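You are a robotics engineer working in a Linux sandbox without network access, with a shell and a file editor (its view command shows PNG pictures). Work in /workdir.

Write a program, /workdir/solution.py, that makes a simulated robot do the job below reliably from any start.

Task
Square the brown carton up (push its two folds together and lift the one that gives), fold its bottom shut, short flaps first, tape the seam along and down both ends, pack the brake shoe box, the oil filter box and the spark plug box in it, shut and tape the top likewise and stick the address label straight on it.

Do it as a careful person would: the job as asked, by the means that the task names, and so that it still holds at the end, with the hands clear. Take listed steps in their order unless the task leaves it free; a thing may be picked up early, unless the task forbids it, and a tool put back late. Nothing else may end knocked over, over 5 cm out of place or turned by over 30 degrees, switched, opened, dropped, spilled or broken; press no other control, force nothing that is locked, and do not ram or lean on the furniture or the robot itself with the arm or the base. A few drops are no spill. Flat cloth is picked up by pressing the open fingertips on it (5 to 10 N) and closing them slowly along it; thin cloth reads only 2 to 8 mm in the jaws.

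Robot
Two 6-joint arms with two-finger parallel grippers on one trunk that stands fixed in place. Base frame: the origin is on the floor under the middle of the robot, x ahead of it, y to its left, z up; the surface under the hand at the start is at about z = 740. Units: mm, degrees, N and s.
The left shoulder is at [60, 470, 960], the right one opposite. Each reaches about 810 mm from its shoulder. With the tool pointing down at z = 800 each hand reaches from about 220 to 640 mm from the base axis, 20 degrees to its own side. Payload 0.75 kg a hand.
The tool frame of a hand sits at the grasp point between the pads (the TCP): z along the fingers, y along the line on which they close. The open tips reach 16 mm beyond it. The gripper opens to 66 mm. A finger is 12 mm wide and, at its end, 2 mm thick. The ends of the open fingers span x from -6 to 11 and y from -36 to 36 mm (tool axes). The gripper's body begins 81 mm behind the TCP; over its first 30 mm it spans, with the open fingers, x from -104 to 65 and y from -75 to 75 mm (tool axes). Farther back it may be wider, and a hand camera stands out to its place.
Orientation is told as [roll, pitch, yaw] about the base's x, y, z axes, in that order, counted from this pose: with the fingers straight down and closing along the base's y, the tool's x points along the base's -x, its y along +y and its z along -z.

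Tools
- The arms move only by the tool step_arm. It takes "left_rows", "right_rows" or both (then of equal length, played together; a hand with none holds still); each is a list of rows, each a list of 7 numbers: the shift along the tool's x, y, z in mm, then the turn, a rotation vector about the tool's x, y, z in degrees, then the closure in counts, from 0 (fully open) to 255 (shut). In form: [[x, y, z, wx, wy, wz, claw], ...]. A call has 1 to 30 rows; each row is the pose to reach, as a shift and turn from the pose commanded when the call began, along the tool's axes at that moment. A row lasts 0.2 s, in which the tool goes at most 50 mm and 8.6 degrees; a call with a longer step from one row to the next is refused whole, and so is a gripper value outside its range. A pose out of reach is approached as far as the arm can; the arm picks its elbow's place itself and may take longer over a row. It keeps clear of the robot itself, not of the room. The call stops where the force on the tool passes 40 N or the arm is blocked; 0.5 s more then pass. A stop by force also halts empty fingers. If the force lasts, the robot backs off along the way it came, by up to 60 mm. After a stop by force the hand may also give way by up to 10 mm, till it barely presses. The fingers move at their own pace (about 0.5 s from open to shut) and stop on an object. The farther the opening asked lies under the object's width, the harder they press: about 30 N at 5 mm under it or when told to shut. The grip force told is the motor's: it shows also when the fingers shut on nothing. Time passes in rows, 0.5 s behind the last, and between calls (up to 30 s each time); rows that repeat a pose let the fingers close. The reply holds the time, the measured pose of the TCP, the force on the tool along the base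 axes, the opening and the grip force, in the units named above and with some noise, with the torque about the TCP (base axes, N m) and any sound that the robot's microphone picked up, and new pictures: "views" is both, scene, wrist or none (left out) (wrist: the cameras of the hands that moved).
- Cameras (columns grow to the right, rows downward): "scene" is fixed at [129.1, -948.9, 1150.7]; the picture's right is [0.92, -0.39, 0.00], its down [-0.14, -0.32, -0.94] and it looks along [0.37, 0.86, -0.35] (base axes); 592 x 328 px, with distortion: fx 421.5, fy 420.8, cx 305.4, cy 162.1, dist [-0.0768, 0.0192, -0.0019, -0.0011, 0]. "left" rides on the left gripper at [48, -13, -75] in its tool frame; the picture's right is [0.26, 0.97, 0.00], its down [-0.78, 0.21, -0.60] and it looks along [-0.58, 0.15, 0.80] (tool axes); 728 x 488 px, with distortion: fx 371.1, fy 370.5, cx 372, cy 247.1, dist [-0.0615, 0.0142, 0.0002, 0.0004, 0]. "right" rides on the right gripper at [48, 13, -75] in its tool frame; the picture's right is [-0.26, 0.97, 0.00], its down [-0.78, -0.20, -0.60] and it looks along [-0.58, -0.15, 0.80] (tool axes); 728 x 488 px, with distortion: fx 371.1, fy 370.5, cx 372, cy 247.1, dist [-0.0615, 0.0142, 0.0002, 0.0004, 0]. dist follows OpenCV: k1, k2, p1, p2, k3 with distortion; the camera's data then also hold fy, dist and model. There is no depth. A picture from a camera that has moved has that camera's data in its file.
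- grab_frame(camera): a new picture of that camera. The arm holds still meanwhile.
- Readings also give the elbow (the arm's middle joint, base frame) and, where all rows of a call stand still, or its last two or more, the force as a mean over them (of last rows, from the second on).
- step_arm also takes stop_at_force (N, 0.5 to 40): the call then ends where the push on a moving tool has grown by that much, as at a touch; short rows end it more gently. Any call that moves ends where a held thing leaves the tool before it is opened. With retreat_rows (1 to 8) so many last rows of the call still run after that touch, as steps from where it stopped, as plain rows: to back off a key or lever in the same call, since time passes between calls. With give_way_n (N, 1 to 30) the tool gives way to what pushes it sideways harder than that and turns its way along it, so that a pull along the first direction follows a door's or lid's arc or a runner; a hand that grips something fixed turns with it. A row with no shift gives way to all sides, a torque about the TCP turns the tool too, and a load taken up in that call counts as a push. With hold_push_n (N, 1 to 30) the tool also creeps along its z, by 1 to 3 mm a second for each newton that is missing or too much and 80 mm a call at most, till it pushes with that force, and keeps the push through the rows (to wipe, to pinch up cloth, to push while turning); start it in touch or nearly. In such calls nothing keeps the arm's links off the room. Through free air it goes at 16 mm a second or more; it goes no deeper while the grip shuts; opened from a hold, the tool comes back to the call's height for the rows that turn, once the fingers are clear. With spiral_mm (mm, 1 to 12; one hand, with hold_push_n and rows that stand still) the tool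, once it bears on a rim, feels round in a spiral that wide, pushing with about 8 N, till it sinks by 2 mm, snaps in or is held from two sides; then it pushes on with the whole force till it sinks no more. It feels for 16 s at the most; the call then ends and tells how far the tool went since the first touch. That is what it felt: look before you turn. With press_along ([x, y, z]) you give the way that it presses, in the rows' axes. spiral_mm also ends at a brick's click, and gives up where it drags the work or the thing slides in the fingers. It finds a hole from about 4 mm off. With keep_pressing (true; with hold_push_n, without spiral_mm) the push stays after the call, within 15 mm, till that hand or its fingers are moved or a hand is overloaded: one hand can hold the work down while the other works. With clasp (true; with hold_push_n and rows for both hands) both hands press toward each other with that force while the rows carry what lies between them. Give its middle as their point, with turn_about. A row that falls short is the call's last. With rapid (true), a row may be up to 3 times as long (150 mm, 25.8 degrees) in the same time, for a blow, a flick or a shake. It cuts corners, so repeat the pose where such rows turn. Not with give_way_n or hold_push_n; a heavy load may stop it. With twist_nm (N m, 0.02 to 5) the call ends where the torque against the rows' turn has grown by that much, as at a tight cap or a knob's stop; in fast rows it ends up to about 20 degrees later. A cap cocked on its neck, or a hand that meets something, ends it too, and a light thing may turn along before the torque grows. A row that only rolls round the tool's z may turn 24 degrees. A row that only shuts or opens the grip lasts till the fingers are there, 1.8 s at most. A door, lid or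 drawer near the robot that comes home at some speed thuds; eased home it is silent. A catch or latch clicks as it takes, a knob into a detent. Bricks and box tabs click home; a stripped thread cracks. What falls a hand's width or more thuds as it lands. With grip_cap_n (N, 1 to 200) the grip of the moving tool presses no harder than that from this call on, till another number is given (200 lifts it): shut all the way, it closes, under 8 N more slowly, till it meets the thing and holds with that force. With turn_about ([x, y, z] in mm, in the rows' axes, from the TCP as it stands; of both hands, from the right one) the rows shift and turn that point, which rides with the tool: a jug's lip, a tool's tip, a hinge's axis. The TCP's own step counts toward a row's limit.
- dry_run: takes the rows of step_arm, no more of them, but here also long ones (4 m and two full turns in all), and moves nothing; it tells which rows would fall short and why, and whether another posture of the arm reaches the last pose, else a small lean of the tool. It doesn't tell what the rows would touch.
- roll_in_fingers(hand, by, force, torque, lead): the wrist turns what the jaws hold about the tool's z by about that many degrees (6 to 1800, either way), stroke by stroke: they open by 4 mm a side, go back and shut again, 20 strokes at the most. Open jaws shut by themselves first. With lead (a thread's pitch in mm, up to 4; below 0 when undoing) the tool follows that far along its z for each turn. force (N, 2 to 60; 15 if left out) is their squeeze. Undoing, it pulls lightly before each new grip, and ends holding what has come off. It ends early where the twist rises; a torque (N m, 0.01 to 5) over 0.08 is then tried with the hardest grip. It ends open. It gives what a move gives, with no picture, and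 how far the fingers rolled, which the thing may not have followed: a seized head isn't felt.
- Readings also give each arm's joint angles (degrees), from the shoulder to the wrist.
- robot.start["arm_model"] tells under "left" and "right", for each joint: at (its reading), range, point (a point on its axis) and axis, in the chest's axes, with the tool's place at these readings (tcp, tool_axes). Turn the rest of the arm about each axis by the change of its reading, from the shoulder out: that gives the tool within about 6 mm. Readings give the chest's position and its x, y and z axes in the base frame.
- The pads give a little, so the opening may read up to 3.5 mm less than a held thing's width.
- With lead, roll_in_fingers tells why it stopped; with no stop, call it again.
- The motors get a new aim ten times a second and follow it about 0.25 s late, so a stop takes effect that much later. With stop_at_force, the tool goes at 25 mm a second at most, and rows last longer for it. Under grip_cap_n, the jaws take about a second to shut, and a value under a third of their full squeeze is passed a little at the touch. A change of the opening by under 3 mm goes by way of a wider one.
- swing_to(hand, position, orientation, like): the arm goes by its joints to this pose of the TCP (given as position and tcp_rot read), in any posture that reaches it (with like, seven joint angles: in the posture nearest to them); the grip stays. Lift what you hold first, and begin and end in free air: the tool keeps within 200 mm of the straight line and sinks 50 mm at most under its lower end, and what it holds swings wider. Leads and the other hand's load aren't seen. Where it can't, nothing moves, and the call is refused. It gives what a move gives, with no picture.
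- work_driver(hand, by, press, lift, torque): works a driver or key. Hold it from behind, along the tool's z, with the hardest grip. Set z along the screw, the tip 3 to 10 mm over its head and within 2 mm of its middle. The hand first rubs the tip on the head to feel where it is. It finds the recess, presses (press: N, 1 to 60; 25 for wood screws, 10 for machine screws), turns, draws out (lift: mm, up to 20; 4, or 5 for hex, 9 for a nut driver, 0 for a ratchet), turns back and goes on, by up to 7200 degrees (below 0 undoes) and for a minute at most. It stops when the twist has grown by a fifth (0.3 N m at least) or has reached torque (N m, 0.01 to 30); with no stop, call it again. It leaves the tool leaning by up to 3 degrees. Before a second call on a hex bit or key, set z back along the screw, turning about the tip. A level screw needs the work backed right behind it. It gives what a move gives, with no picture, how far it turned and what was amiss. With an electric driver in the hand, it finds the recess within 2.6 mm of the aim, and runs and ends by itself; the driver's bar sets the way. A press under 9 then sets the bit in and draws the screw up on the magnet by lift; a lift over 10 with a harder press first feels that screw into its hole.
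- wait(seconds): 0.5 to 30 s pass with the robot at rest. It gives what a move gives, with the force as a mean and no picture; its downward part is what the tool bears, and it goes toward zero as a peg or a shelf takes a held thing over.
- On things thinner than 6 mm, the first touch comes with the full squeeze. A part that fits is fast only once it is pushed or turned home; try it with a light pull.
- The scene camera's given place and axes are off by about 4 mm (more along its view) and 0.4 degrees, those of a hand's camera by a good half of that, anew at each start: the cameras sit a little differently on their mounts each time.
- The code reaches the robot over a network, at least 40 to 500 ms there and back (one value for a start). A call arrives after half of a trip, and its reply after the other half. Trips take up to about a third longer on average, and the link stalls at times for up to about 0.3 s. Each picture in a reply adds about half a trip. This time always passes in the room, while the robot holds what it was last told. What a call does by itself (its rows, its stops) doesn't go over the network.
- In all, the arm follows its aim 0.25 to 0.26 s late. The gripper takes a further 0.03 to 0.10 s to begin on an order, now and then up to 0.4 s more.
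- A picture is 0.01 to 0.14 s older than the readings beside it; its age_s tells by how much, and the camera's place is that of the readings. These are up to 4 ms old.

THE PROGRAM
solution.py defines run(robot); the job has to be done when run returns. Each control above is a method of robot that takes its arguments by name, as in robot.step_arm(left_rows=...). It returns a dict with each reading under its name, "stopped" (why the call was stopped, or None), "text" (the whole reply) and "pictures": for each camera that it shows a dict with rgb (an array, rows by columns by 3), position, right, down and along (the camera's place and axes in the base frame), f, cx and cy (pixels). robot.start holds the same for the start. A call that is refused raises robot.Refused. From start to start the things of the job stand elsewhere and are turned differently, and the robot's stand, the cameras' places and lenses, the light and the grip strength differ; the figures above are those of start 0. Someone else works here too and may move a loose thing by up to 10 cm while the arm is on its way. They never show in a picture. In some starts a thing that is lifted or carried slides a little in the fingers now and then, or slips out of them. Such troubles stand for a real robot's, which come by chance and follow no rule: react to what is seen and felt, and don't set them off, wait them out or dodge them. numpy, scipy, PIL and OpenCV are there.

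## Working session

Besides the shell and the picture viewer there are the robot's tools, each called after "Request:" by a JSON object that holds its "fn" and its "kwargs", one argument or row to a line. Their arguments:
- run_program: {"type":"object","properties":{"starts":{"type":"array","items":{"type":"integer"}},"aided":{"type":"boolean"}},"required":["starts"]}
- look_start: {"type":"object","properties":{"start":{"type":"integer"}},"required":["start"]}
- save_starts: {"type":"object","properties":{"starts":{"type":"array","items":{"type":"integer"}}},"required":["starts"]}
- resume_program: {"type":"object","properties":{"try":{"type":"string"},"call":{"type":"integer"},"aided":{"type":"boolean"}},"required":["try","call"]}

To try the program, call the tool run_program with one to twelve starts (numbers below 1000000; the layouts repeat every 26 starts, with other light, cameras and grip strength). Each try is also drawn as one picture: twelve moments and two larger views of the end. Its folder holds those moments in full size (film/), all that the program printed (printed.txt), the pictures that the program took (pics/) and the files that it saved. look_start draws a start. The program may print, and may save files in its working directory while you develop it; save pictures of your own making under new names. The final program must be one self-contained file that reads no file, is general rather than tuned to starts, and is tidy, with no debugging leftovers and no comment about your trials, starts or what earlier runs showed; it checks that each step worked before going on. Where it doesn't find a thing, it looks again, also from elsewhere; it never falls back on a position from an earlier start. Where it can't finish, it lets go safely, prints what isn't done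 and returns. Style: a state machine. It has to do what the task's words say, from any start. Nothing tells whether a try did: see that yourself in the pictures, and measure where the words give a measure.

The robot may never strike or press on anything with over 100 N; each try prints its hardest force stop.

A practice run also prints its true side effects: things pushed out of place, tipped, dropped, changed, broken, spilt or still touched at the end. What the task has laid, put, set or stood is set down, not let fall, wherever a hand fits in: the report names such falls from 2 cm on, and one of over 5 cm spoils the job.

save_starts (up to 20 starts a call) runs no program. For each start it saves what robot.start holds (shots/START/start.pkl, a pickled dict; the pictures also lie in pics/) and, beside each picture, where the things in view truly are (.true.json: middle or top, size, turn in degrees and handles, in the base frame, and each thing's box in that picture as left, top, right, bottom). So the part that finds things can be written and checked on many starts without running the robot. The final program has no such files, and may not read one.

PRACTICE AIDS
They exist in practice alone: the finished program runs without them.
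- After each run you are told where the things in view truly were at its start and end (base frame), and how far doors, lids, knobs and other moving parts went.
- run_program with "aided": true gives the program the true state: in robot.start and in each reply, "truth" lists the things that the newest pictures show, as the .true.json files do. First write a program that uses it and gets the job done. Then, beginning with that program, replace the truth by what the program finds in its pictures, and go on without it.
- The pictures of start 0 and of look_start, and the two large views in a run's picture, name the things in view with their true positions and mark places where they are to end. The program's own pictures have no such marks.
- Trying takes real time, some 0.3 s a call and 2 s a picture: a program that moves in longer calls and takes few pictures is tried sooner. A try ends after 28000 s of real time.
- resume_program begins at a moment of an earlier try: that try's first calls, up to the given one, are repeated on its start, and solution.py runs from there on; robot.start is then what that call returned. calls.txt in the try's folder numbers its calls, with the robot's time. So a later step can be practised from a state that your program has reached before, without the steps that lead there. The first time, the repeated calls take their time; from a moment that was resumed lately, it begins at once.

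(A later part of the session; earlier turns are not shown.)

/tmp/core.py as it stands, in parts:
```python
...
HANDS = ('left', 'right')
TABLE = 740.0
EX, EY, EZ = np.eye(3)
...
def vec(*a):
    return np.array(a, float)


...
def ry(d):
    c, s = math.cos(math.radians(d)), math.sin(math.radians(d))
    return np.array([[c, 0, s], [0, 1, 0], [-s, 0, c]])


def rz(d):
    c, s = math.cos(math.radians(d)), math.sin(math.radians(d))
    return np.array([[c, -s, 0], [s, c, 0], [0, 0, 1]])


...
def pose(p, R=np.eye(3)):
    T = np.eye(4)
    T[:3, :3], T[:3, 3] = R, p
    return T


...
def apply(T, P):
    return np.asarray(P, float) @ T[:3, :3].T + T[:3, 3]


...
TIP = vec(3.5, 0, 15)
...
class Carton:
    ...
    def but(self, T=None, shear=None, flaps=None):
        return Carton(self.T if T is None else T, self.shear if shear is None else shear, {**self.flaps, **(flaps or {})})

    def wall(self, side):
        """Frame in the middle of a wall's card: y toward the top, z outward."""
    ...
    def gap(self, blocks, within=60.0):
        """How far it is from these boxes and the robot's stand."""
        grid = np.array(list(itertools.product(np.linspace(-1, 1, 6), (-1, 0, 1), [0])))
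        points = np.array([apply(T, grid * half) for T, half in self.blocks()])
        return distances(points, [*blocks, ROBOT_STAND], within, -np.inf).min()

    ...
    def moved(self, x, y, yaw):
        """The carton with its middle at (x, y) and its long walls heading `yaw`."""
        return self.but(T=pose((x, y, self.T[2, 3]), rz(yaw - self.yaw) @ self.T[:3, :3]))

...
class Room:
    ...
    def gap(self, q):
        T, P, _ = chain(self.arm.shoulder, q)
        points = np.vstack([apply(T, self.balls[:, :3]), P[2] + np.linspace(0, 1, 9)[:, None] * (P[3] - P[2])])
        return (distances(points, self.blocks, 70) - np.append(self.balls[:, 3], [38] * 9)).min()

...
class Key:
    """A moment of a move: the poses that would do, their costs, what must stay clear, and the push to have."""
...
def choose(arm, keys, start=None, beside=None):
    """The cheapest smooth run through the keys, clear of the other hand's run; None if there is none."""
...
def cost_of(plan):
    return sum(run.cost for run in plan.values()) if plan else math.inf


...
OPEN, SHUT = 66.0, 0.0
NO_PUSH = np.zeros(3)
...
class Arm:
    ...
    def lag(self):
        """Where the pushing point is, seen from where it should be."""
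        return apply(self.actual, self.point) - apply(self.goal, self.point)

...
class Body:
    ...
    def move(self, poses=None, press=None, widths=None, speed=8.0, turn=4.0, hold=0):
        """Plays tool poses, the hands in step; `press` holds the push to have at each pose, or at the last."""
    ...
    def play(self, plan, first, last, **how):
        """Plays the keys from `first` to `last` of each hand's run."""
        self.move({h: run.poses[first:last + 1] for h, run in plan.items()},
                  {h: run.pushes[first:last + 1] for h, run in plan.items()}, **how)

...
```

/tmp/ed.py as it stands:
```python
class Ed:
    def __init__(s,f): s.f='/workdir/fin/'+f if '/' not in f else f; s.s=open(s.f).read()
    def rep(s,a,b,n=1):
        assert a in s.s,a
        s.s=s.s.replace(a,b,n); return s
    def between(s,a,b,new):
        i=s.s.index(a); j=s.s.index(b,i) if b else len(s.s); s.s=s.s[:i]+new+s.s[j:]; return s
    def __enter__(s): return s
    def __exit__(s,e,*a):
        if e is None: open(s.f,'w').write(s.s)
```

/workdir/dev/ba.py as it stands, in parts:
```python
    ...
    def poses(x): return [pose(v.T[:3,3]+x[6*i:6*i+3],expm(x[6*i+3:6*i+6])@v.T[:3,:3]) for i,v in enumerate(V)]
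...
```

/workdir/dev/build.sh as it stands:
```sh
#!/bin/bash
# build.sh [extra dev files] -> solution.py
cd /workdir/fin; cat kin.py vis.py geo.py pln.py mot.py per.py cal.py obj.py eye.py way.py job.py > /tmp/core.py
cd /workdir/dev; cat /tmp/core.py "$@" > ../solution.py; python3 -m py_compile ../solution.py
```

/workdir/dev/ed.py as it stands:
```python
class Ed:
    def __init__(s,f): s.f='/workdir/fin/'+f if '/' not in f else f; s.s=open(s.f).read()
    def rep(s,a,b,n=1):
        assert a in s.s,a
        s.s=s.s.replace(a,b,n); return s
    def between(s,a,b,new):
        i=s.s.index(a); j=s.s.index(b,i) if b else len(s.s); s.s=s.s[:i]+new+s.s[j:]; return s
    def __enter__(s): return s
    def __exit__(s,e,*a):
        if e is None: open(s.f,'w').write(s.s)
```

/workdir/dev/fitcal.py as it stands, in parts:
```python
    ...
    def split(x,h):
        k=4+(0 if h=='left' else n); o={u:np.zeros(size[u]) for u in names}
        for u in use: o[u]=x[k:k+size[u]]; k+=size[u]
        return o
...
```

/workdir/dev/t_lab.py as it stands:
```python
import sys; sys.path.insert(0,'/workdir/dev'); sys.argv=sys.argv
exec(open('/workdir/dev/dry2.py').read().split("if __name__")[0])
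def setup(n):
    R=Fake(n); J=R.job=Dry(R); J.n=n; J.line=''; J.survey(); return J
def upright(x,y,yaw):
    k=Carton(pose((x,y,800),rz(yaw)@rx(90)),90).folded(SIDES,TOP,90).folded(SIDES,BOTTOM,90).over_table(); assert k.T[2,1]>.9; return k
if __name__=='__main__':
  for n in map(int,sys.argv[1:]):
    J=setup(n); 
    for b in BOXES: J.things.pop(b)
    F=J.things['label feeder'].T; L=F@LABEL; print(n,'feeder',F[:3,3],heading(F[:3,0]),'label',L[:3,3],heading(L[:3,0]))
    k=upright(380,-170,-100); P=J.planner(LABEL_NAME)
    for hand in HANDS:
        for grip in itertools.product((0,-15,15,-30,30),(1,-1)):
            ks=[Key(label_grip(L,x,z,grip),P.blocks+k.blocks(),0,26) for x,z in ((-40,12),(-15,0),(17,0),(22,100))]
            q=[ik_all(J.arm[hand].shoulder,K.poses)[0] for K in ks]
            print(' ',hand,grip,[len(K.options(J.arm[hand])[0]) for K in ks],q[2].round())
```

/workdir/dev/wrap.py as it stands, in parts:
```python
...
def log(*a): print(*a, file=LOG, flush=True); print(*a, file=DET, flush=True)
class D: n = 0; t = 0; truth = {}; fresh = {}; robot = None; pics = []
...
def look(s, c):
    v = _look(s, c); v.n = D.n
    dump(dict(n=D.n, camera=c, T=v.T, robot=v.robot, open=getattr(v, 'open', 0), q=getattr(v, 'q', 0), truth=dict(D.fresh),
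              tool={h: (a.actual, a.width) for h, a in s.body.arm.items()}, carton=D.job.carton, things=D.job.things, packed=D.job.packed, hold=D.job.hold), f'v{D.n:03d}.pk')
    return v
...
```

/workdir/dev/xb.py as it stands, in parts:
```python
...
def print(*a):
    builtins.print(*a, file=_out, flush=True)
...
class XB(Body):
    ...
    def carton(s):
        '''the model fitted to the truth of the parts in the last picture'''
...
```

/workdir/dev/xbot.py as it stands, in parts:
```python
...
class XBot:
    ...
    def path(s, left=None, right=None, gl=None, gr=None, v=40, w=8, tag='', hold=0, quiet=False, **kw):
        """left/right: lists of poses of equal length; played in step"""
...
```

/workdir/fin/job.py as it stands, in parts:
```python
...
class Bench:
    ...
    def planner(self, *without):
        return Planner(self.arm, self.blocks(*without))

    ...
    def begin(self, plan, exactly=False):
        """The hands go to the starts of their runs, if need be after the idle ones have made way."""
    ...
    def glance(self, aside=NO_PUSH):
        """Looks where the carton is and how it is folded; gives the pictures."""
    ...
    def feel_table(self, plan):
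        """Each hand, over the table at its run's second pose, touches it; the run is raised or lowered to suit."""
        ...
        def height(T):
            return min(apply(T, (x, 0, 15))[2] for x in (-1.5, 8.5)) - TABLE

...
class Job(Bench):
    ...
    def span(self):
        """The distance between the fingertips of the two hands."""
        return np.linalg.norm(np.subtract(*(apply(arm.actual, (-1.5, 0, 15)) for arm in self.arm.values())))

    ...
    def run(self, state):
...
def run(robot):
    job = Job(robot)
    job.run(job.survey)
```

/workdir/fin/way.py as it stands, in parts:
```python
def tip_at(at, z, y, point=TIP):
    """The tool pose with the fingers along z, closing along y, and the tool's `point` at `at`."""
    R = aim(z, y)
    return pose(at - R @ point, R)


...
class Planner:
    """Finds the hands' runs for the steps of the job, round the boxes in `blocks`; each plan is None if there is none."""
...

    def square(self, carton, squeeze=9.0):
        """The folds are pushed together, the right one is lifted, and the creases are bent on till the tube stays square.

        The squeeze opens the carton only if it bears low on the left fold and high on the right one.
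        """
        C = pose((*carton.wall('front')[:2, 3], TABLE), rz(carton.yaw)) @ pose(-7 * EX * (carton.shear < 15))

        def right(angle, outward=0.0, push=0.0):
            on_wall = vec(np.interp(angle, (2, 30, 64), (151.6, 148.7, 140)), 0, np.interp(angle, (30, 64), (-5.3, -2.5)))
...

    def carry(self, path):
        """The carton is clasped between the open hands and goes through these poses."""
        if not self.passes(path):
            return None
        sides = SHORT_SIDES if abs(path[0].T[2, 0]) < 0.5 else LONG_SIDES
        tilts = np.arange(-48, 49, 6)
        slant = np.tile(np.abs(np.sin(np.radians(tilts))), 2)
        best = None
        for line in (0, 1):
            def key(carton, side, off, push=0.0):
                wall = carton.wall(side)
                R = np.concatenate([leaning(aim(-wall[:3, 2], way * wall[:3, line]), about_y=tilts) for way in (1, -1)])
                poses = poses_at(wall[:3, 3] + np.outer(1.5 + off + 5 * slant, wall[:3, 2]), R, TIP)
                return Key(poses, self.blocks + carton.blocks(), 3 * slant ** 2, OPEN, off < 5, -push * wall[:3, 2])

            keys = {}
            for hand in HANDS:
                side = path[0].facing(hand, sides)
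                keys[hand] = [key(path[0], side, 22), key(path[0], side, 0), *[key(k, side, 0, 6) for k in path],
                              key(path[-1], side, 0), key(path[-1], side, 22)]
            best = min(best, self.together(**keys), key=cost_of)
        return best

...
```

```bash
cd /workdir
cat /tmp/dry.txt | cut -c1-230 | sed 's/spread pack.*pack F/P F/' | grep -v "^ *$" | cut -c1-200 | head -40; f(){ grep -E "^($2) " runs/$1/det.txt | sed -E 's/ t[0-9]+ [^ ]+ / /' | cut -c1-200; }; echo; f 054_start11 '85|86|87|104|105|106|107|108|109|110'; echo; f 054_start7 '115|116|158|159|213|214|256|257'
```

```text
1  (bl)(sr)(sl) square[drag 410,-270,-109][drag 410,-270,-109][drag 410,-270,-109][drag 410,-270,-109]<30s>
   FAIL Trouble('the arms find no way to do it') square:385>approach:90>begin:54>need:12 | calls 67 pics 16 sim 173 cpu 34
0  (bl)(ol)(sl) square[drag 350,-270,-75][drag 350,-270,-93] stand[to 340,-150,-107] F turn[slide 340,-150,73] flip[to 340,-10,80] P F turn[slide 360,-170,-107] 
2  (sl) square[drag 330,-210,-87]<53s> stand[to 326,-128,-87] fold_sh[slide 400,-110,-107] fold_lo tape turn[slide 400,-110,73]<55s> flip<60s>
   FAIL Trouble('the arms find no way to do it') flip:572>tip_over:64>tip_over:197>approach:90>begin:54>need:12 | calls 144 pics 48 sim 482 cpu 231
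10  (bl) square[drag 350,-190,-93] stand[to 380,-110,-107] F turn[slide 400,-110,73] flip
   FAIL Trouble('the arms find no way to do it') flip:572>tip_over:64>tip_over:197>approach:90>begin:54>need:12 | calls 137 pics 44 sim 454 cpu 71
12  (sl) square[drag 330,-130,-87]<67s> stand[to 400,-90,-87] fold_sh[slide 380,-90,-107]<26s> fold_lo tape turn[slide 400,-90,73] flip
   FAIL Trouble('the arms find no way to do it') flip:572>tip_over:64>tip_over:197>approach:90>begin:54>need:12 | calls 143 pics 48 sim 479 cpu 164
13  (bl)
   FAIL Trouble('there is no way to bring the spark plug box to its place')om:376>move_box:222>need:12 | calls 15 pics 0 sim 33 cpu 2
17  (bl)(sl) square[drag 330,-250,-87]<47s> stand[to 326,-168,-87] fold_sh[slide 360,-150,-107] fold_lo tape turn[slide 380,-150,73] flip
   FAIL Trouble('the arms find no way to do it') flip:572>tip_over:64>tip_over:197>approach:90>begin:54>need:12 | calls 159 pics 48 sim 539 cpu 139
20  (bl)(ol) square[drag 410,-170,-93] stand[to 400,-90,-107] F
   FAIL Trouble('there is no way for the tape gun') tape:536>lay_gun:292>carry_gun:285>need:12 | calls 90 pics 23 sim 282 cpu 25
21  (bl)(ol)(sl) square[drag 425,-242,-42][drag 370,-210,-93] stand[to 380,-130,-107] F turn[slide 380,-130,79] flip[to 380,10,80] spread pack(bl)<-34,-5,90> pack(ol)<28,10,180> pack(sl)<-24,0,90> pac
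   FAIL Trouble('the arms find no way to do it') label:637>begin:54>need:12 | calls 349 pics 98 sim 1163 cpu 120
22  (ol)(sl) square[drag 450,-190,-93] stand[to 440,-70,-107] F turn[slide 440,-70,73] flip[to 420,30,80] spread pack(bl)<34,5,90> pack(ol)<-28,0,180> pack
   FAIL Trouble('there is no way to bring the spark plug box to its place') pack:591>move_box:222>need:12 | calls 188 pics 52 sim 615 cpu 52
7  (bl)(sl) square[drag 350,-110,-93] stand[to 400,-90,-107] F turn[slide 400,-90,73] flip
   FAIL Trouble('the arms find no way to do it') flip:572>tip_over:64>tip_over:197>approach:90>begin:54>need:12 | calls 149 pics 44 sim 487 cpu 43
9  (sl) square[drag 430,-190,-93] stand[to 440,-70,-107] F turn[slide 440,-70,73] flip[to 420,30,80] spread pack(bl)<34,5,90> pack(ol)<-28,25,90> pack(sl)<24,-5,90> pack fold_sh[slide 440,-110,73] fol
11  (bl)(sl) square[drag 390,-110,-93] stand[to 400,-90,-107] F turn[slide 400,-90,73] flip[to 380,10,80] spread pack(bl)<34,5,90> pack(ol)<-28,0,90> pack(sl)<24,-0,90> pack fold_sh[slide 400,-110,73]
16  (ol)(sl) square[drag 350,-170,-93] stand[to 400,-90,-107] F turn[slide 400,-90,73] flip
   FAIL Trouble('the arms find no way to do it') flip:572>tip_over:64>tip_over:197>approach:90>begin:54>need:12 | calls 149 pics 44 sim 490 cpu 37

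85 rows5   | l at[390.  89. 744.] lag[ 1.1 -0.3  5.6] p[0. 0. 0.] F[-8.  9. 11.] w43.4 | r at[ 387. -310.  741.] lag[-1.8 -0.   4.5] p[0. 0. 0.] F[-2. -2. 16.] w66.0
86 rows7   | l at[385.  86. 744.] lag[-4.5 -1.6  1. ] p[-0.5 -9.   0. ] F[-6. 16.  7.] w43.9 | r at[ 387. -299.  743.] lag[-3.2 -5.1 -0.3] p[0.5 9.  0. ] F[ -8. -15.   5.] w66.0
87 rows15   | l at[394.  95. 744.] lag[4.9 7.3 1.1] p[-0.2 -4.   0. ] F[7. 4. 0.] w43.9 | r at[ 394. -282.  812.] lag[ 2.5 -8.3 -0.1] p[0.2 4.  0. ] F[ 7. -6. -1.] w66.0
104 rows5   | l at[395.  97. 744.] lag[0.7 0.6 5.8] p[0. 0. 0.] F[-6.  8. 12.] w44.4 | r at[ 393. -303.  741.] lag[-1.5  0.7  4.6] p[0. 0. 0.] F[-4. -3. 16.] w66.0
105 rows9   | l at[387.  92. 744.] lag[-6.5 -2.4  0.8] p[ -0.7 -13.    0. ] F[-6. 18.  7.] w43.9 | r at[ 393. -293.  743.] lag[-2.7 -5.8 -0.6] p[ 0.7 13.   0. ] F[ -8. -20.   5.] w66.0
106 rows15   | l at[393.  95. 744.] lag[-0.9  0.9  0.9] p[-0.2 -4.   0. ] F[ 6. -1. -4.] w43.9 | r at[ 398. -269.  814.] lag[ 1.6 -2.3  2. ] p[0.2 4.  0. ] F[ 6. -2. -1.] w66.0
107 rows29   | l at[394.  93. 776.] lag[ 0.3  1.2 -0.6] p[0. 0. 0.] F[ 6. -4. -6.] w44.0 | r at[ 405. -133.  880.] lag[ 0.9 -1.5  0.3] p[0. 0. 0.] F[-7. -4.  1.] w66.0
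108 rows28   | l at[431.  73. 890.] lag[ 40.9  46.4 -12.6] p[0. 0. 0.] F[ 0. 27. -3.] w43.9 | r at[ 433. -171.  871.] lag[ 29.2 -39.5  -8.5] p[0. 0. 0.] F[ -3. -26.   1.] w66.0
109 rows30   | l at[395. 136. 789.] lag[-0.8  2.  -0.3] p[0. 0. 0.] F[-0.  1. -6.] w44.0 | r at[ 401. -188.  904.] lag[-0.3  0.7 -2.6] p[0. 0. 0.] F[ 5.  1. -5.] w66.0
110 rows12   | l at[367. 128. 990.] lag[-0.3  1.   1.5] p[0. 0. 0.] F[ 0.  1. -4.] w66.0

115 rows7   | l at[340.  88. 744.] lag[-4.8 -1.5  1.1] p[-0.5 -9.   0. ] F[-2. 11.  4.] w44.0 | r at[ 342. -297.  743.] lag[-2.6 -4.1  0.1] p[0.5 9.  0. ] F[ -5. -13.   5.] w66.0
116 rows15   | l at[349.  97. 744.] lag[3.8 7.5 1. ] p[-0.2 -4.   0. ] F[ 4.  4. -2.] w43.6 | r at[ 348. -280.  810.] lag[ 2.3 -7.8 -1.5] p[0.2 4.  0. ] F[ 6. -7. -1.] w66.0
158 rows9   | l at[337.  89. 744.] lag[-6.8 -2.2  1.2] p[ -0.7 -13.    0. ] F[-6. 16.  6.] w43.2 | r at[ 342. -296.  743.] lag[-3.2 -5.  -0.4] p[ 0.7 13.   0. ] F[ -8. -19.   8.] w66.0
159 rows15   | l at[346.  97. 744.] lag[2.4 5.8 1.2] p[-0.2 -4.   0. ] F[ 5.  4. -1.] w43.0 | r at[ 349. -280.  810.] lag[ 2.9 -9.4 -2.2] p[0.2 4.  0. ] F[ 6. -8. -1.] w65.8
213 rows11   | l at[338.  81. 748.] lag[-5.7 -8.2  5.9] p[ -0.9 -17.    0. ] F[ 2. 12.  6.] w43.2 | r at[ 342. -297.  743.] lag[-2.1 -5.   0. ] p[ 0.9 17.   0. ] F[ -7. -22.   4.] w66.0
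214 rows16   | l at[343.  89. 748.] lag[0.1 0.2 5.8] p[-0.2 -4.   0. ] F[3. 1. 3.] w42.8 | r at[ 347. -281.  810.] lag[ 1.6 -8.7 -1.5] p[0.2 4.  0. ] F[ 6. -7. -2.] w66.0
256 rows13   | l at[337.  82. 747.] lag[-6.1 -7.7  4.2] p[ -1.2 -21.    0. ] F[ 0. 18.  8.] w43.6 | r at[ 341. -300.  743.] lag[-3.2 -7.2 -0.3] p[ 1.2 21.   0. ] F[-10. -29.   6.] w65.6
257 rows18   | l at[345.  90. 748.] lag[1.7 0.6 5.8] p[-0.2 -4.   0. ] F[2. 3. 3.] w43.6 | r at[ 346. -280.  810.] lag[ 1.  -8.1 -1.4] p[0.2 4.  0. ] F[ 6. -7. -2.] w65.6
```

```bash
cd /workdir; cat > /tmp/e.py <<'E'
import sys; sys.path.insert(0,'/workdir/dev')
from ed import Ed
with Ed('way.py') as e:
    e.between('    def square(self, carton','    def carry(self','''    def square(self, carton, squeeze=16.0):
        """The folds are pushed together, the right one is lifted, and the creases are bent on till the tube stays square.

        The left fingertips lie on the table and bear low on their fold; the right fingers overhang theirs.
        """
        C = pose((*carton.wall('front')[:2, 3], TABLE), rz(carton.yaw))

        def left(outward=0.0, height=0.0, push=0.0, tipped=0.0):
            return vec(110 - outward, 0, 2.4 + height) + ry(tipped) @ vec(-221, 0, 0), 45 + tipped / 4, push

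        def right(angle, outward=0.0, height=0.0, push=0.0):
            below = np.interp(angle, (54, 86), (7, 16))
            return vec(113 + outward, 0, 3.5 + height - below) + ry(-angle) @ vec(150, 0, 0), np.interp(angle, (30, 86), (9, 24)), push

        pushes = ((2, squeeze), (9, squeeze), (18, squeeze), (30, 4), (42, 3), (54, 2), (66, 2), (79, 1.5), (92, 1.5))
        pairs = [(left(14, 28), right(carton.shear, 14, 28)), (left(9), right(carton.shear, 9))]
        pairs += [(left(push=push), right(max(angle, carton.shear), push=push if carton.shear < 20 else 2)) for angle, push in pushes]
        pairs += [(left(push=push, tipped=tipped), right(92, push=push)) for tipped, push in
                  ((12, 1.5), (24, 1.5), (36, 1.5), (46, 1.5), (28, 0), (12, 0), (0, 0))]
        pairs += [(left(22, 4), right(92, 30)), (left(36, 45), right(92, 50, 35))]
        opened = [carton.but(C @ pose(vec(0, 0, 3.5) + ry(-shear) @ vec(75, 0, 0)), shear) for shear in (30, 60, 90)]
        if min(k.gap(self.blocks) for k in opened) < 9:
            return None

        def keys(hand, y, way):
            for at, tilt, push in (pair[hand == 'right'] for pair in pairs):
                if hand == 'left':
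                    T, width = tip_at(at + y * EY, ry(-tilt) @ -EZ, way * EX, TIP + 2 * way * EY), SHUT
                else:
                    T, width, push = tip_at(at + y * EY, ry(tilt) @ -EZ, -EY, vec(-1.5, 0, 15)), OPEN - 2 * abs(y), -push
                yield Key(C @ T, self.blocks, abs(y) / 150, width, push=push * C[:3, 0])

        plans = [{hand: min((choose(self.arm[hand], list(keys(hand, y, way))) for way in ways), key=lambda run: run.cost if run else math.inf)
                  for hand, ways in zip(HANDS, ((1, -1), (1,)))} for y in (0, -22, 22)]
        return min((plan for plan in plans if all(plan.values())), key=cost_of, default=None)

''')
with Ed('job.py') as e:
    e.rep("return min(apply(T, (x, 0, 15))[2] for x in (-1.5, 8.5)) - TABLE","return apply(T, np.array(list(itertools.product((-1.5, 8.5), (-2, 2), [15]))))[:, 2].min() - TABLE")
E
python3 /tmp/e.py; cat > dev/e_sq4.py <<'E'
def EXPERIMENT(j, n):
    def tr(tag):
        j.eyes.look('scene'); T = D.fresh
        g = lambda k: T.get('brown carton' + k, {})
        log(tag, 'shear', g(' left wall').get('now', g(' right wall').get('now')), 'back', np.round(g(' back wall').get('centre', [0])), 'span %.1f' % j.span(),
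            *[f'{h[0]}{j.arm[h].lag()}' for h in HANDS])
    for F in (8, 12, 16, 20):
        plan = j.planner().square(j.carton, F); log('F', F, cost_of(plan))
        j.begin(plan); j.body.play(plan, 1, 1, speed=6); j.feel_table(plan)
        j.body.play(plan, 1, 2, speed=5); tr(2); flat = j.span()
        j.body.play(plan, 3, 4, speed=5, hold=3); tr(18)
        j.body.play(plan, 5, 5, speed=5); tr(30)
        if flat - j.span() > 6: break
        j.body.move({h: r.poses[3] for h, r in plan.items()}, {h: r.pushes[5] for h, r in plan.items()})
        j.body.move({h: r.poses[0] for h, r in plan.items()}, dict.fromkeys(HANDS, NO_PUSH))
        j.glance()
    for a, b in ((6, 7), (8, 8), (9, 10), (11, 12), (13, 14), (15, 17), (18, 19)):
        j.body.play(plan, a, b, speed=7); tr(f'k{b}')
E
cat dev/ck.py; python3 dev/ck.py 055_start5 93; dev/build.sh ck_state.py wrap.py e_sq4.py; cat > /tmp/t.py <<'E'
import sys; sys.path.insert(0,'/workdir/dev')
exec(open('/workdir/dev/t_lab.py').read().split("if __name__=='__main__':\n  for")[0])
J=setup(0); P=Planner(J.arm,[])
for y in (-100,-170,-240,-300):
    print(y,[round(min(cost_of(P.square(J.carton.moved(x,y,-92))),999)) for x in range(300,521,30)])
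E
python3 /tmp/t.py
```

```text
# ck.py RUN CALL -> ck_state.py
import sys,glob,base64
f=glob.glob(f'/workdir/runs/{sys.argv[1]}*/ck{int(sys.argv[2]):03d}_*.pk'); f.sort(key=__import__('os').path.getmtime); print(f[-1])
open('/workdir/dev/ck_state.py','w').write(f'\nCK={base64.b64encode(open(f[-1],"rb").read())!r}\n')
/workdir/runs/055_start5/ck093_square.pk
-100 [999, 15, 15, 14, 14, 14, 13, 13]
-170 [999, 15, 15, 14, 14, 14, 15, 23]
-240 [999, 15, 15, 14, 15, 23, 43, 999]
-300 [999, 15, 18, 26, 47, 999, 999, 999]
```

Request:
{"fn": "resume_program", "kwargs": {
  "try": "055_start5",
  "call": 93,
  "aided": true
}}

```text
start 5: the program ran to its end; ended at 344 s after 59 calls; force stops 0; side effects: none; picture: runs/056_start5/film.png
truly, at the start (base frame, mm): brown carton middle [372.0, -103.0, 742.0], turned -74.0 degrees; brake shoe box middle [261.0, 172.0, 757.0], turned -42.0 degrees; brown carton inside top [330.0, -116.0, 818.0], turned -74.0 degrees; oil filter box middle [375.0, 332.0, 760.0], turned -121.0 degrees; spark plug box middle [413.0, 73.0, 752.0], turned -168.0 degrees; address label middle [481.0, 185.0, 815.0], turned -81.0 degrees; brown carton left bottom flap middle [281.0, -93.0, 748.0], turned to 0.0 degrees (shut 90.0, open 0.0); brown carton left wall middle [363.0, -69.0, 748.0], turned to 2.0 degrees (shut 90.0, open 0.0); brown carton front bottom flap middle [287.0, -128.0, 742.0], turned to 0.0 degrees (shut 90.0, open 0.0); brown carton back bottom flap middle [329.0, -272.0, 751.0], turned to 0.0 degrees (shut 90.0, open 0.0); brown carton left top flap middle [444.0, -46.0, 748.0], turned to 0.0 degrees (shut 90.0, open 0.0); brown carton back wall middle [414.0, -247.0, 751.0], turned to 178.0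 degrees (shut 90.0, open 0.0); brown carton front top flap middle [458.0, -79.0, 742.0], turned to 0.0 degrees (shut 90.0, open 0.0); label feeder middle [507.0, 189.0, 777.0], turned -81.0 degrees; brown carton back top flap middle [499.0, -223.0, 751.0], turned to 0.0 degrees (shut 90.0, open 0.0); leaflet middle [662.0, -126.0, 873.0], turned -81.0 degrees
truly, at the end (base frame, mm): brown carton middle [381.0, -106.0, 742.0], turned -93.0 degrees; brake shoe box middle [312.0, 229.0, 757.0], turned -30.0 degrees; brown carton inside top [337.0, -104.0, 818.0], turned -93.0 degrees; oil filter box middle [375.0, 332.0, 760.0], turned -121.0 degrees; spark plug box middle [296.0, 410.0, 752.0], turned -119.0 degrees; address label middle [481.0, 185.0, 815.0], turned -81.0 degrees; brown carton left wall middle [385.0, -20.0, 815.0], turned to 70.2 degrees (shut 90.0, open 0.0); brown carton left bottom flap middle [300.0, -16.0, 815.0], turned to 0.4 degrees (shut 90.0, open 0.0); brown carton right wall middle [375.0, -243.0, 814.0], turned to 70.2 degrees (shut 90.0, open 0.0); brown carton back wall middle [379.0, -157.0, 887.0], turned to 109.8 degrees (shut 90.0, open 0.0); brown carton right bottom flap middle [290.0, -238.0, 814.0], turned to 1.4 degrees (shut 90.0, open 0.0); brown carton back bottom flap middle [290.0, -153.0, 886.0], turned to 1.3 degrees (shut 90.0, open 0.0); brown carton left top flap middle [470.0, -24.0, 815.0], turned to 0.0 degrees (shut 90.0, open 0.0); brown carton right top flap middle [460.0, -247.0, 813.0], turned to -0.0 degrees (shut 90.0, open 0.0); brown carton back top flap middle [468.0, -161.0, 886.0], turned to 0.2 degrees (shut 90.0, open 0.0); brown carton front bottom flap middle [292.0, -102.0, 742.0], turned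 to 0.1 degrees (shut 90.0, open 0.0)
truly, parts that move: brown carton left bottom flap turns from 90 (shut) to 0 (open) degrees: 0 at the start, 0 to 0.4 on the way, 0.4 at the end; brown carton left wall turns from 90 (shut) to 0 (open) degrees: 2 at the start, 2 to 94.9 on the way, 70.2 at the end; brown carton front bottom flap turns from 90 (shut) to 0 (open) degrees: 0 at the start, 0 to 0.1 on the way, 0.1 at the end; brown carton back bottom flap turns from 90 (shut) to 0 (open) degrees: 0 at the start, 0 to 1.9 on the way, 1.3 at the end; brown carton left top flap turns from 90 (shut) to 0 (open) degrees: 0 at the start, 0 to 0 on the way, 0 at the end; brown carton back wall turns from 90 (shut) to 0 (open) degrees: 178 at the start, 85.1 to 178 on the way, 109.8 at the end; brown carton front top flap turns from 90 (shut) to 0 (open) degrees: 0 at the start, 0 to 1.3 on the way, 1.3 at the end; brown carton back top flap turns from 90 (shut) to 0 (open) degrees: 0 at the start, 0 to 0.2 on the way, 0.2 at the end
```

```bash
cd /workdir; d=$(ls -dt runs/* | head -1); echo $d; cut -c1-150 $d/out.txt | grep -v "fit_carton r150" | grep -v "#.* span" | head -50
```

```text
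runs/056_start5
F 8 24.474552472873757
2 shear 2.0 back [ 363. -261.  751.] span 375.6 l[-4.9  0.4  0.7] r[-2.5  0.1  0.6]
18 shear 2.0 back [ 364. -259.  779.] span 374.9 l[-3.5 -0.5  0.7] r[-1.3 -4.8 -0.7]
30 shear 2.0 back [ 365. -253.  798.] span 373.9 l[2.6 2.6 0.7] r[-0.6 -9.3 -1.4]
  #111 fit_carton r0.0 0.98 n436 moved [2.3 1.9] -0 (368,-183,-92) back[ 0.5  2.7 -0.3] front[ 1.7  2.5 -0.5] lb 0/0 shear 2/2 bb 0/0 fb 0/0
F 12 23.555674437658613
2 shear 2.0 back [ 365. -260.  751.] span 375.3 l[-7.6 -1.1  1.2] r[-2.9 -1.   0.8]
18 shear 2.0 back [ 366. -258.  778.] span 374.5 l[-6.4 -1.3  0.4] r[-1.5 -5.4 -0.6]
30 shear 2.0 back [ 367. -251.  798.] span 373.8 l[1.6 3.  0.3] r[-0.9 -8.7 -1. ]
  #128 fit_carton r0.0 0.98 n436 moved [3.  2.6] -0 (371,-181,-92) back[ 1.1  2.3 -0.3] front[ 2.2  3.1 -0.5] lb 0/0 shear 2/2 bb 0/0 fb 0/0
F 16 23.685932148534107
2 shear 2.0 back [ 367. -258.  751.] span 375.3 l[-8.4 -1.5  2. ] r[-2.7 -1.4  0.5]
18 shear 18.0 back [ 367. -251.  792.] span 370.1 l[-7.8 -2.1  2.1] r[-2.5 -1.7  1.1]
30 shear 29.1 back [ 369. -241.  819.] span 363.5 l[-6.6 -3.   2.4] r[-1.2 -4.5 -0.6]
k7 shear 53.2 back [ 372. -199.  866.] span 338.4 l[-6.  -1.9  0.5] r[ 1.  -5.1  1.1]
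k8 shear 66.9 back [ 373. -169.  884.] span 316.5 l[-5.8 -1.9  0.5] r[ 0.7 -1.9  4.1]
k10 shear 64.0 back [ 379. -114.  936.] span 258.7 l[-5.7 -2.1  0.5] r[-1.3 -0.6  0.5]
k12 shear 74.0 back [ 400. -118.  989.] span 232.6 l[  6.   15.4 -17.7] r[ 4.8 -6.7  0.2]
k14 shear 94.9 back [ 422. -139. 1017.] span 225.3 l[ 45.1  41.9 -25. ] r[ 18.3 -29.8  -3.2]
k17 shear 94.0 back [386. -98. 898.] span 259.2 l[-0.7  1.   0.5] r[-1.   0.8 -1.3]
k19 shear 70.2 back [ 379. -157.  887.] span 332.4 l[-0.4  0.  -0.3] r[-0.9 -1.  -1.7]
#152 t344 cpu4 END
```

```bash
cd /workdir; cat > /tmp/e.py <<'E'
import sys; sys.path.insert(0,'/workdir/dev')
from ed import Ed
with Ed('way.py') as e:
    e.between('        def right(angle, outward','        opened = [','''        def right(angle, outward=0.0, height=0.0, push=0.0, tilt=0.0):
            return vec(113.5 + outward, 0, height - 3.5) + ry(-angle) @ vec(150, 0, 0), tilt + np.interp(angle, (18, 54), (9, 0)), push

        pushes = ((2, squeeze), (9, squeeze), (18, squeeze), (30, 4), (42, 3), (54, 2), (66, 2), (79, 1.5), (92, 1.5))
        pairs = [(left(14, 28), right(carton.shear, 14, 28)), (left(9), right(carton.shear, 9))]
        pairs += [(left(push=push), right(max(angle, carton.shear), push=push if carton.shear < 20 else 2)) for angle, push in pushes]
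        pairs += [(left(push=push, tipped=tipped), right(92, 0, -tipped / 10, push, tipped / 2.3)) for tipped, push in
                  ((12, 1.5), (24, 1.5), (36, 1.5), (46, 1.5), (28, 0), (12, 0), (0, 0))]
        pairs += [(left(22, 4), right(92, 30, tilt=10)), (left(36, 45), right(92, 50, 35, tilt=20))]
''')
E
python3 /tmp/e.py; sed -i 's/for F in (8, 12, 16, 20)/for F in (20, 24)/; s/((6, 7), (8, 8), (9, 10), (11, 12), (13, 14)/((6, 7), (8, 8), (9, 9), (10, 10), (11, 11), (12, 12), (13, 14)/' dev/e_sq4.py; python3 /tmp/t.py; dev/build.sh ck_state.py wrap.py e_sq4.py; cat > dev/last.sh <<'E'
#!/bin/bash
cd /workdir; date; d=$(ls -dt runs/* | head -1); echo $d; cut -c1-${1:-150} $d/out.txt | grep -v "fit_carton r150" | grep -v "#.* span" | head -${2:-50}
E
chmod +x dev/last.sh
```

```text
-100 [999, 19, 19, 18, 18, 17, 17, 17]
-170 [999, 20, 19, 18, 18, 17, 18, 26]
-240 [999, 21, 20, 19, 19, 27, 46, 999]
-300 [999, 21, 23, 31, 51, 999, 999, 999]
```

Request:
{"fn": "resume_program", "kwargs": {
  "try": "055_start5",
  "call": 93,
  "aided": true
}}

```text
start 5: the program ran to its end; ended at 279 s after 29 calls; force stops 0; side effects: none; picture: runs/057_start5/film.png
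truly, at the start (base frame, mm): brown carton middle [372.0, -103.0, 742.0], turned -74.0 degrees; brake shoe box middle [261.0, 172.0, 757.0], turned -42.0 degrees; brown carton inside top [330.0, -116.0, 818.0], turned -74.0 degrees; oil filter box middle [375.0, 332.0, 760.0], turned -121.0 degrees; spark plug box middle [413.0, 73.0, 752.0], turned -168.0 degrees; address label middle [481.0, 185.0, 815.0], turned -81.0 degrees; brown carton left bottom flap middle [281.0, -93.0, 748.0], turned to 0.0 degrees (shut 90.0, open 0.0); brown carton left wall middle [363.0, -69.0, 748.0], turned to 2.0 degrees (shut 90.0, open 0.0); brown carton front bottom flap middle [287.0, -128.0, 742.0], turned to 0.0 degrees (shut 90.0, open 0.0); brown carton back bottom flap middle [329.0, -272.0, 751.0], turned to 0.0 degrees (shut 90.0, open 0.0); brown carton left top flap middle [444.0, -46.0, 748.0], turned to 0.0 degrees (shut 90.0, open 0.0); brown carton back wall middle [414.0, -247.0, 751.0], turned to 178.0 degrees (shut 90.0, open 0.0); brown carton front top flap middle [458.0, -79.0, 742.0], turned to 0.0 degrees (shut 90.0, open 0.0); label feeder middle [507.0, 189.0, 777.0], turned -81.0 degrees; brown carton back top flap middle [499.0, -223.0, 751.0], turned to 0.0 degrees (shut 90.0, open 0.0); leaflet middle [662.0, -126.0, 873.0], turned -81.0 degrees
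truly, at the end (base frame, mm): brown carton middle [373.0, -117.0, 742.0], turned -92.0 degrees; brake shoe box middle [312.0, 229.0, 757.0], turned -30.0 degrees; brown carton inside top [329.0, -116.0, 818.0], turned -92.0 degrees; oil filter box middle [375.0, 332.0, 760.0], turned -121.0 degrees; spark plug box middle [296.0, 410.0, 752.0], turned -119.0 degrees; address label middle [481.0, 185.0, 815.0], turned -81.0 degrees; brown carton left wall middle [377.0, -14.0, 818.0], turned to 83.8 degrees (shut 90.0, open 0.0); brown carton left bottom flap middle [292.0, -11.0, 818.0], turned to 0.0 degrees (shut 90.0, open 0.0); brown carton right wall middle [370.0, -237.0, 818.0], turned to 83.8 degrees (shut 90.0, open 0.0); brown carton left top flap middle [462.0, -16.0, 818.0], turned to 0.0 degrees (shut 90.0, open 0.0); brown carton right bottom flap middle [285.0, -234.0, 818.0], turned to 0.0 degrees (shut 90.0, open 0.0); brown carton back wall middle [373.0, -133.0, 895.0], turned to 96.2 degrees (shut 90.0, open 0.0); brown carton back bottom flap middle [284.0, -131.0, 895.0], turned to 0.1 degrees (shut 90.0, open 0.0); brown carton right top flap middle [455.0, -240.0, 818.0], turned to 0.0 degrees (shut 90.0, open 0.0); brown carton front bottom flap middle [285.0, -115.0, 742.0], turned to 0.1 degrees (shut 90.0, open 0.0); brown carton back top flap middle [462.0, -136.0, 895.0], turned to 0.1 degrees (shut 90.0, open 0.0)
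truly, parts that move: brown carton left bottom flap turns from 90 (shut) to 0 (open) degrees: 0 at the start, 0 to 0 on the way, 0 at the end; brown carton left wall turns from 90 (shut) to 0 (open) degrees: 2 at the start, 2 to 135 on the way, 83.8 at the end; brown carton front bottom flap turns from 90 (shut) to 0 (open) degrees: 0 at the start, 0 to 0.1 on the way, 0.1 at the end; brown carton back bottom flap turns from 90 (shut) to 0 (open) degrees: 0 at the start, 0 to 0.1 on the way, 0.1 at the end; brown carton left top flap turns from 90 (shut) to 0 (open) degrees: 0 at the start, 0 to 0 on the way, 0 at the end; brown carton back wall turns from 90 (shut) to 0 (open) degrees: 178 at the start, 45 to 178 on the way, 96.2 at the end; brown carton front top flap turns from 90 (shut) to 0 (open) degrees: 0 at the start, 0 to 0.2 on the way, 0.2 at the end; brown carton back top flap turns from 90 (shut) to 0 (open) degrees: 0 at the start, 0 to 0.1 on the way, 0.1 at the end
```

```bash
/workdir/dev/last.sh
```

```text
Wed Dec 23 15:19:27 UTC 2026
runs/057_start5
F 20 29.233964854652847
2 shear 2.0 back [ 363. -262.  751.] span 375.4 l[-10.1  -1.1   0.7] r[-1.7 -0.6  0.7]
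18 shear 18.5 back [ 365. -255.  793.] span 370.5 l[-9.5 -1.5  0.7] r[ 0.5 -0.5  2.2]
30 shear 28.7 back [ 364. -245.  818.] span 364.6 l[-8.1 -2.1  1. ] r[-1.4 -4.  -1. ]
k7 shear 52.8 back [ 366. -204.  865.] span 339.6 l[-7.5 -2.3  0.7] r[-0.2 -6.2  0.7]
k8 shear 64.8 back [ 367. -178.  881.] span 321.9 l[-7.3 -2.2  0.6] r[ 1.  -7.   1.9]
k9 shear 80.2 back [ 368. -141.  894.] span 294.7 l[-7.2 -2.3  0.6] r[ 1.6 -2.6  3.7]
k10 shear 94.1 back [ 369. -106.  896.] span 265.6 l[-7.  -2.5  0.7] r[ 0.6 -2.6  0.8]
k11 shear 105.0 back [ 371. -106.  917.] span 239.9 l[-2.5  0.9 -2.7] r[-0.6  1.1  2. ]
k12 shear 116.4 back [ 371. -113.  937.] span 211.4 l[-2.   2.1 -4.2] r[-1.1  1.   1.2]
k14 shear 135.0 back [ 378. -142.  971.] span 164.2 l[ 3.5  5.5 -3.7] r[ 1.8 -5.2 -1.3]
k17 shear 94.6 back [ 374. -105.  895.] span 267.4 l[-0.3  0.7  1. ] r[-0.6 -2.6 -0.5]
k19 shear 83.8 back [ 373. -133.  895.] span 335.2 l[-0.5  0.   0.8] r[-1.1  0.5 -0.2]
#122 t279 cpu2 END
```

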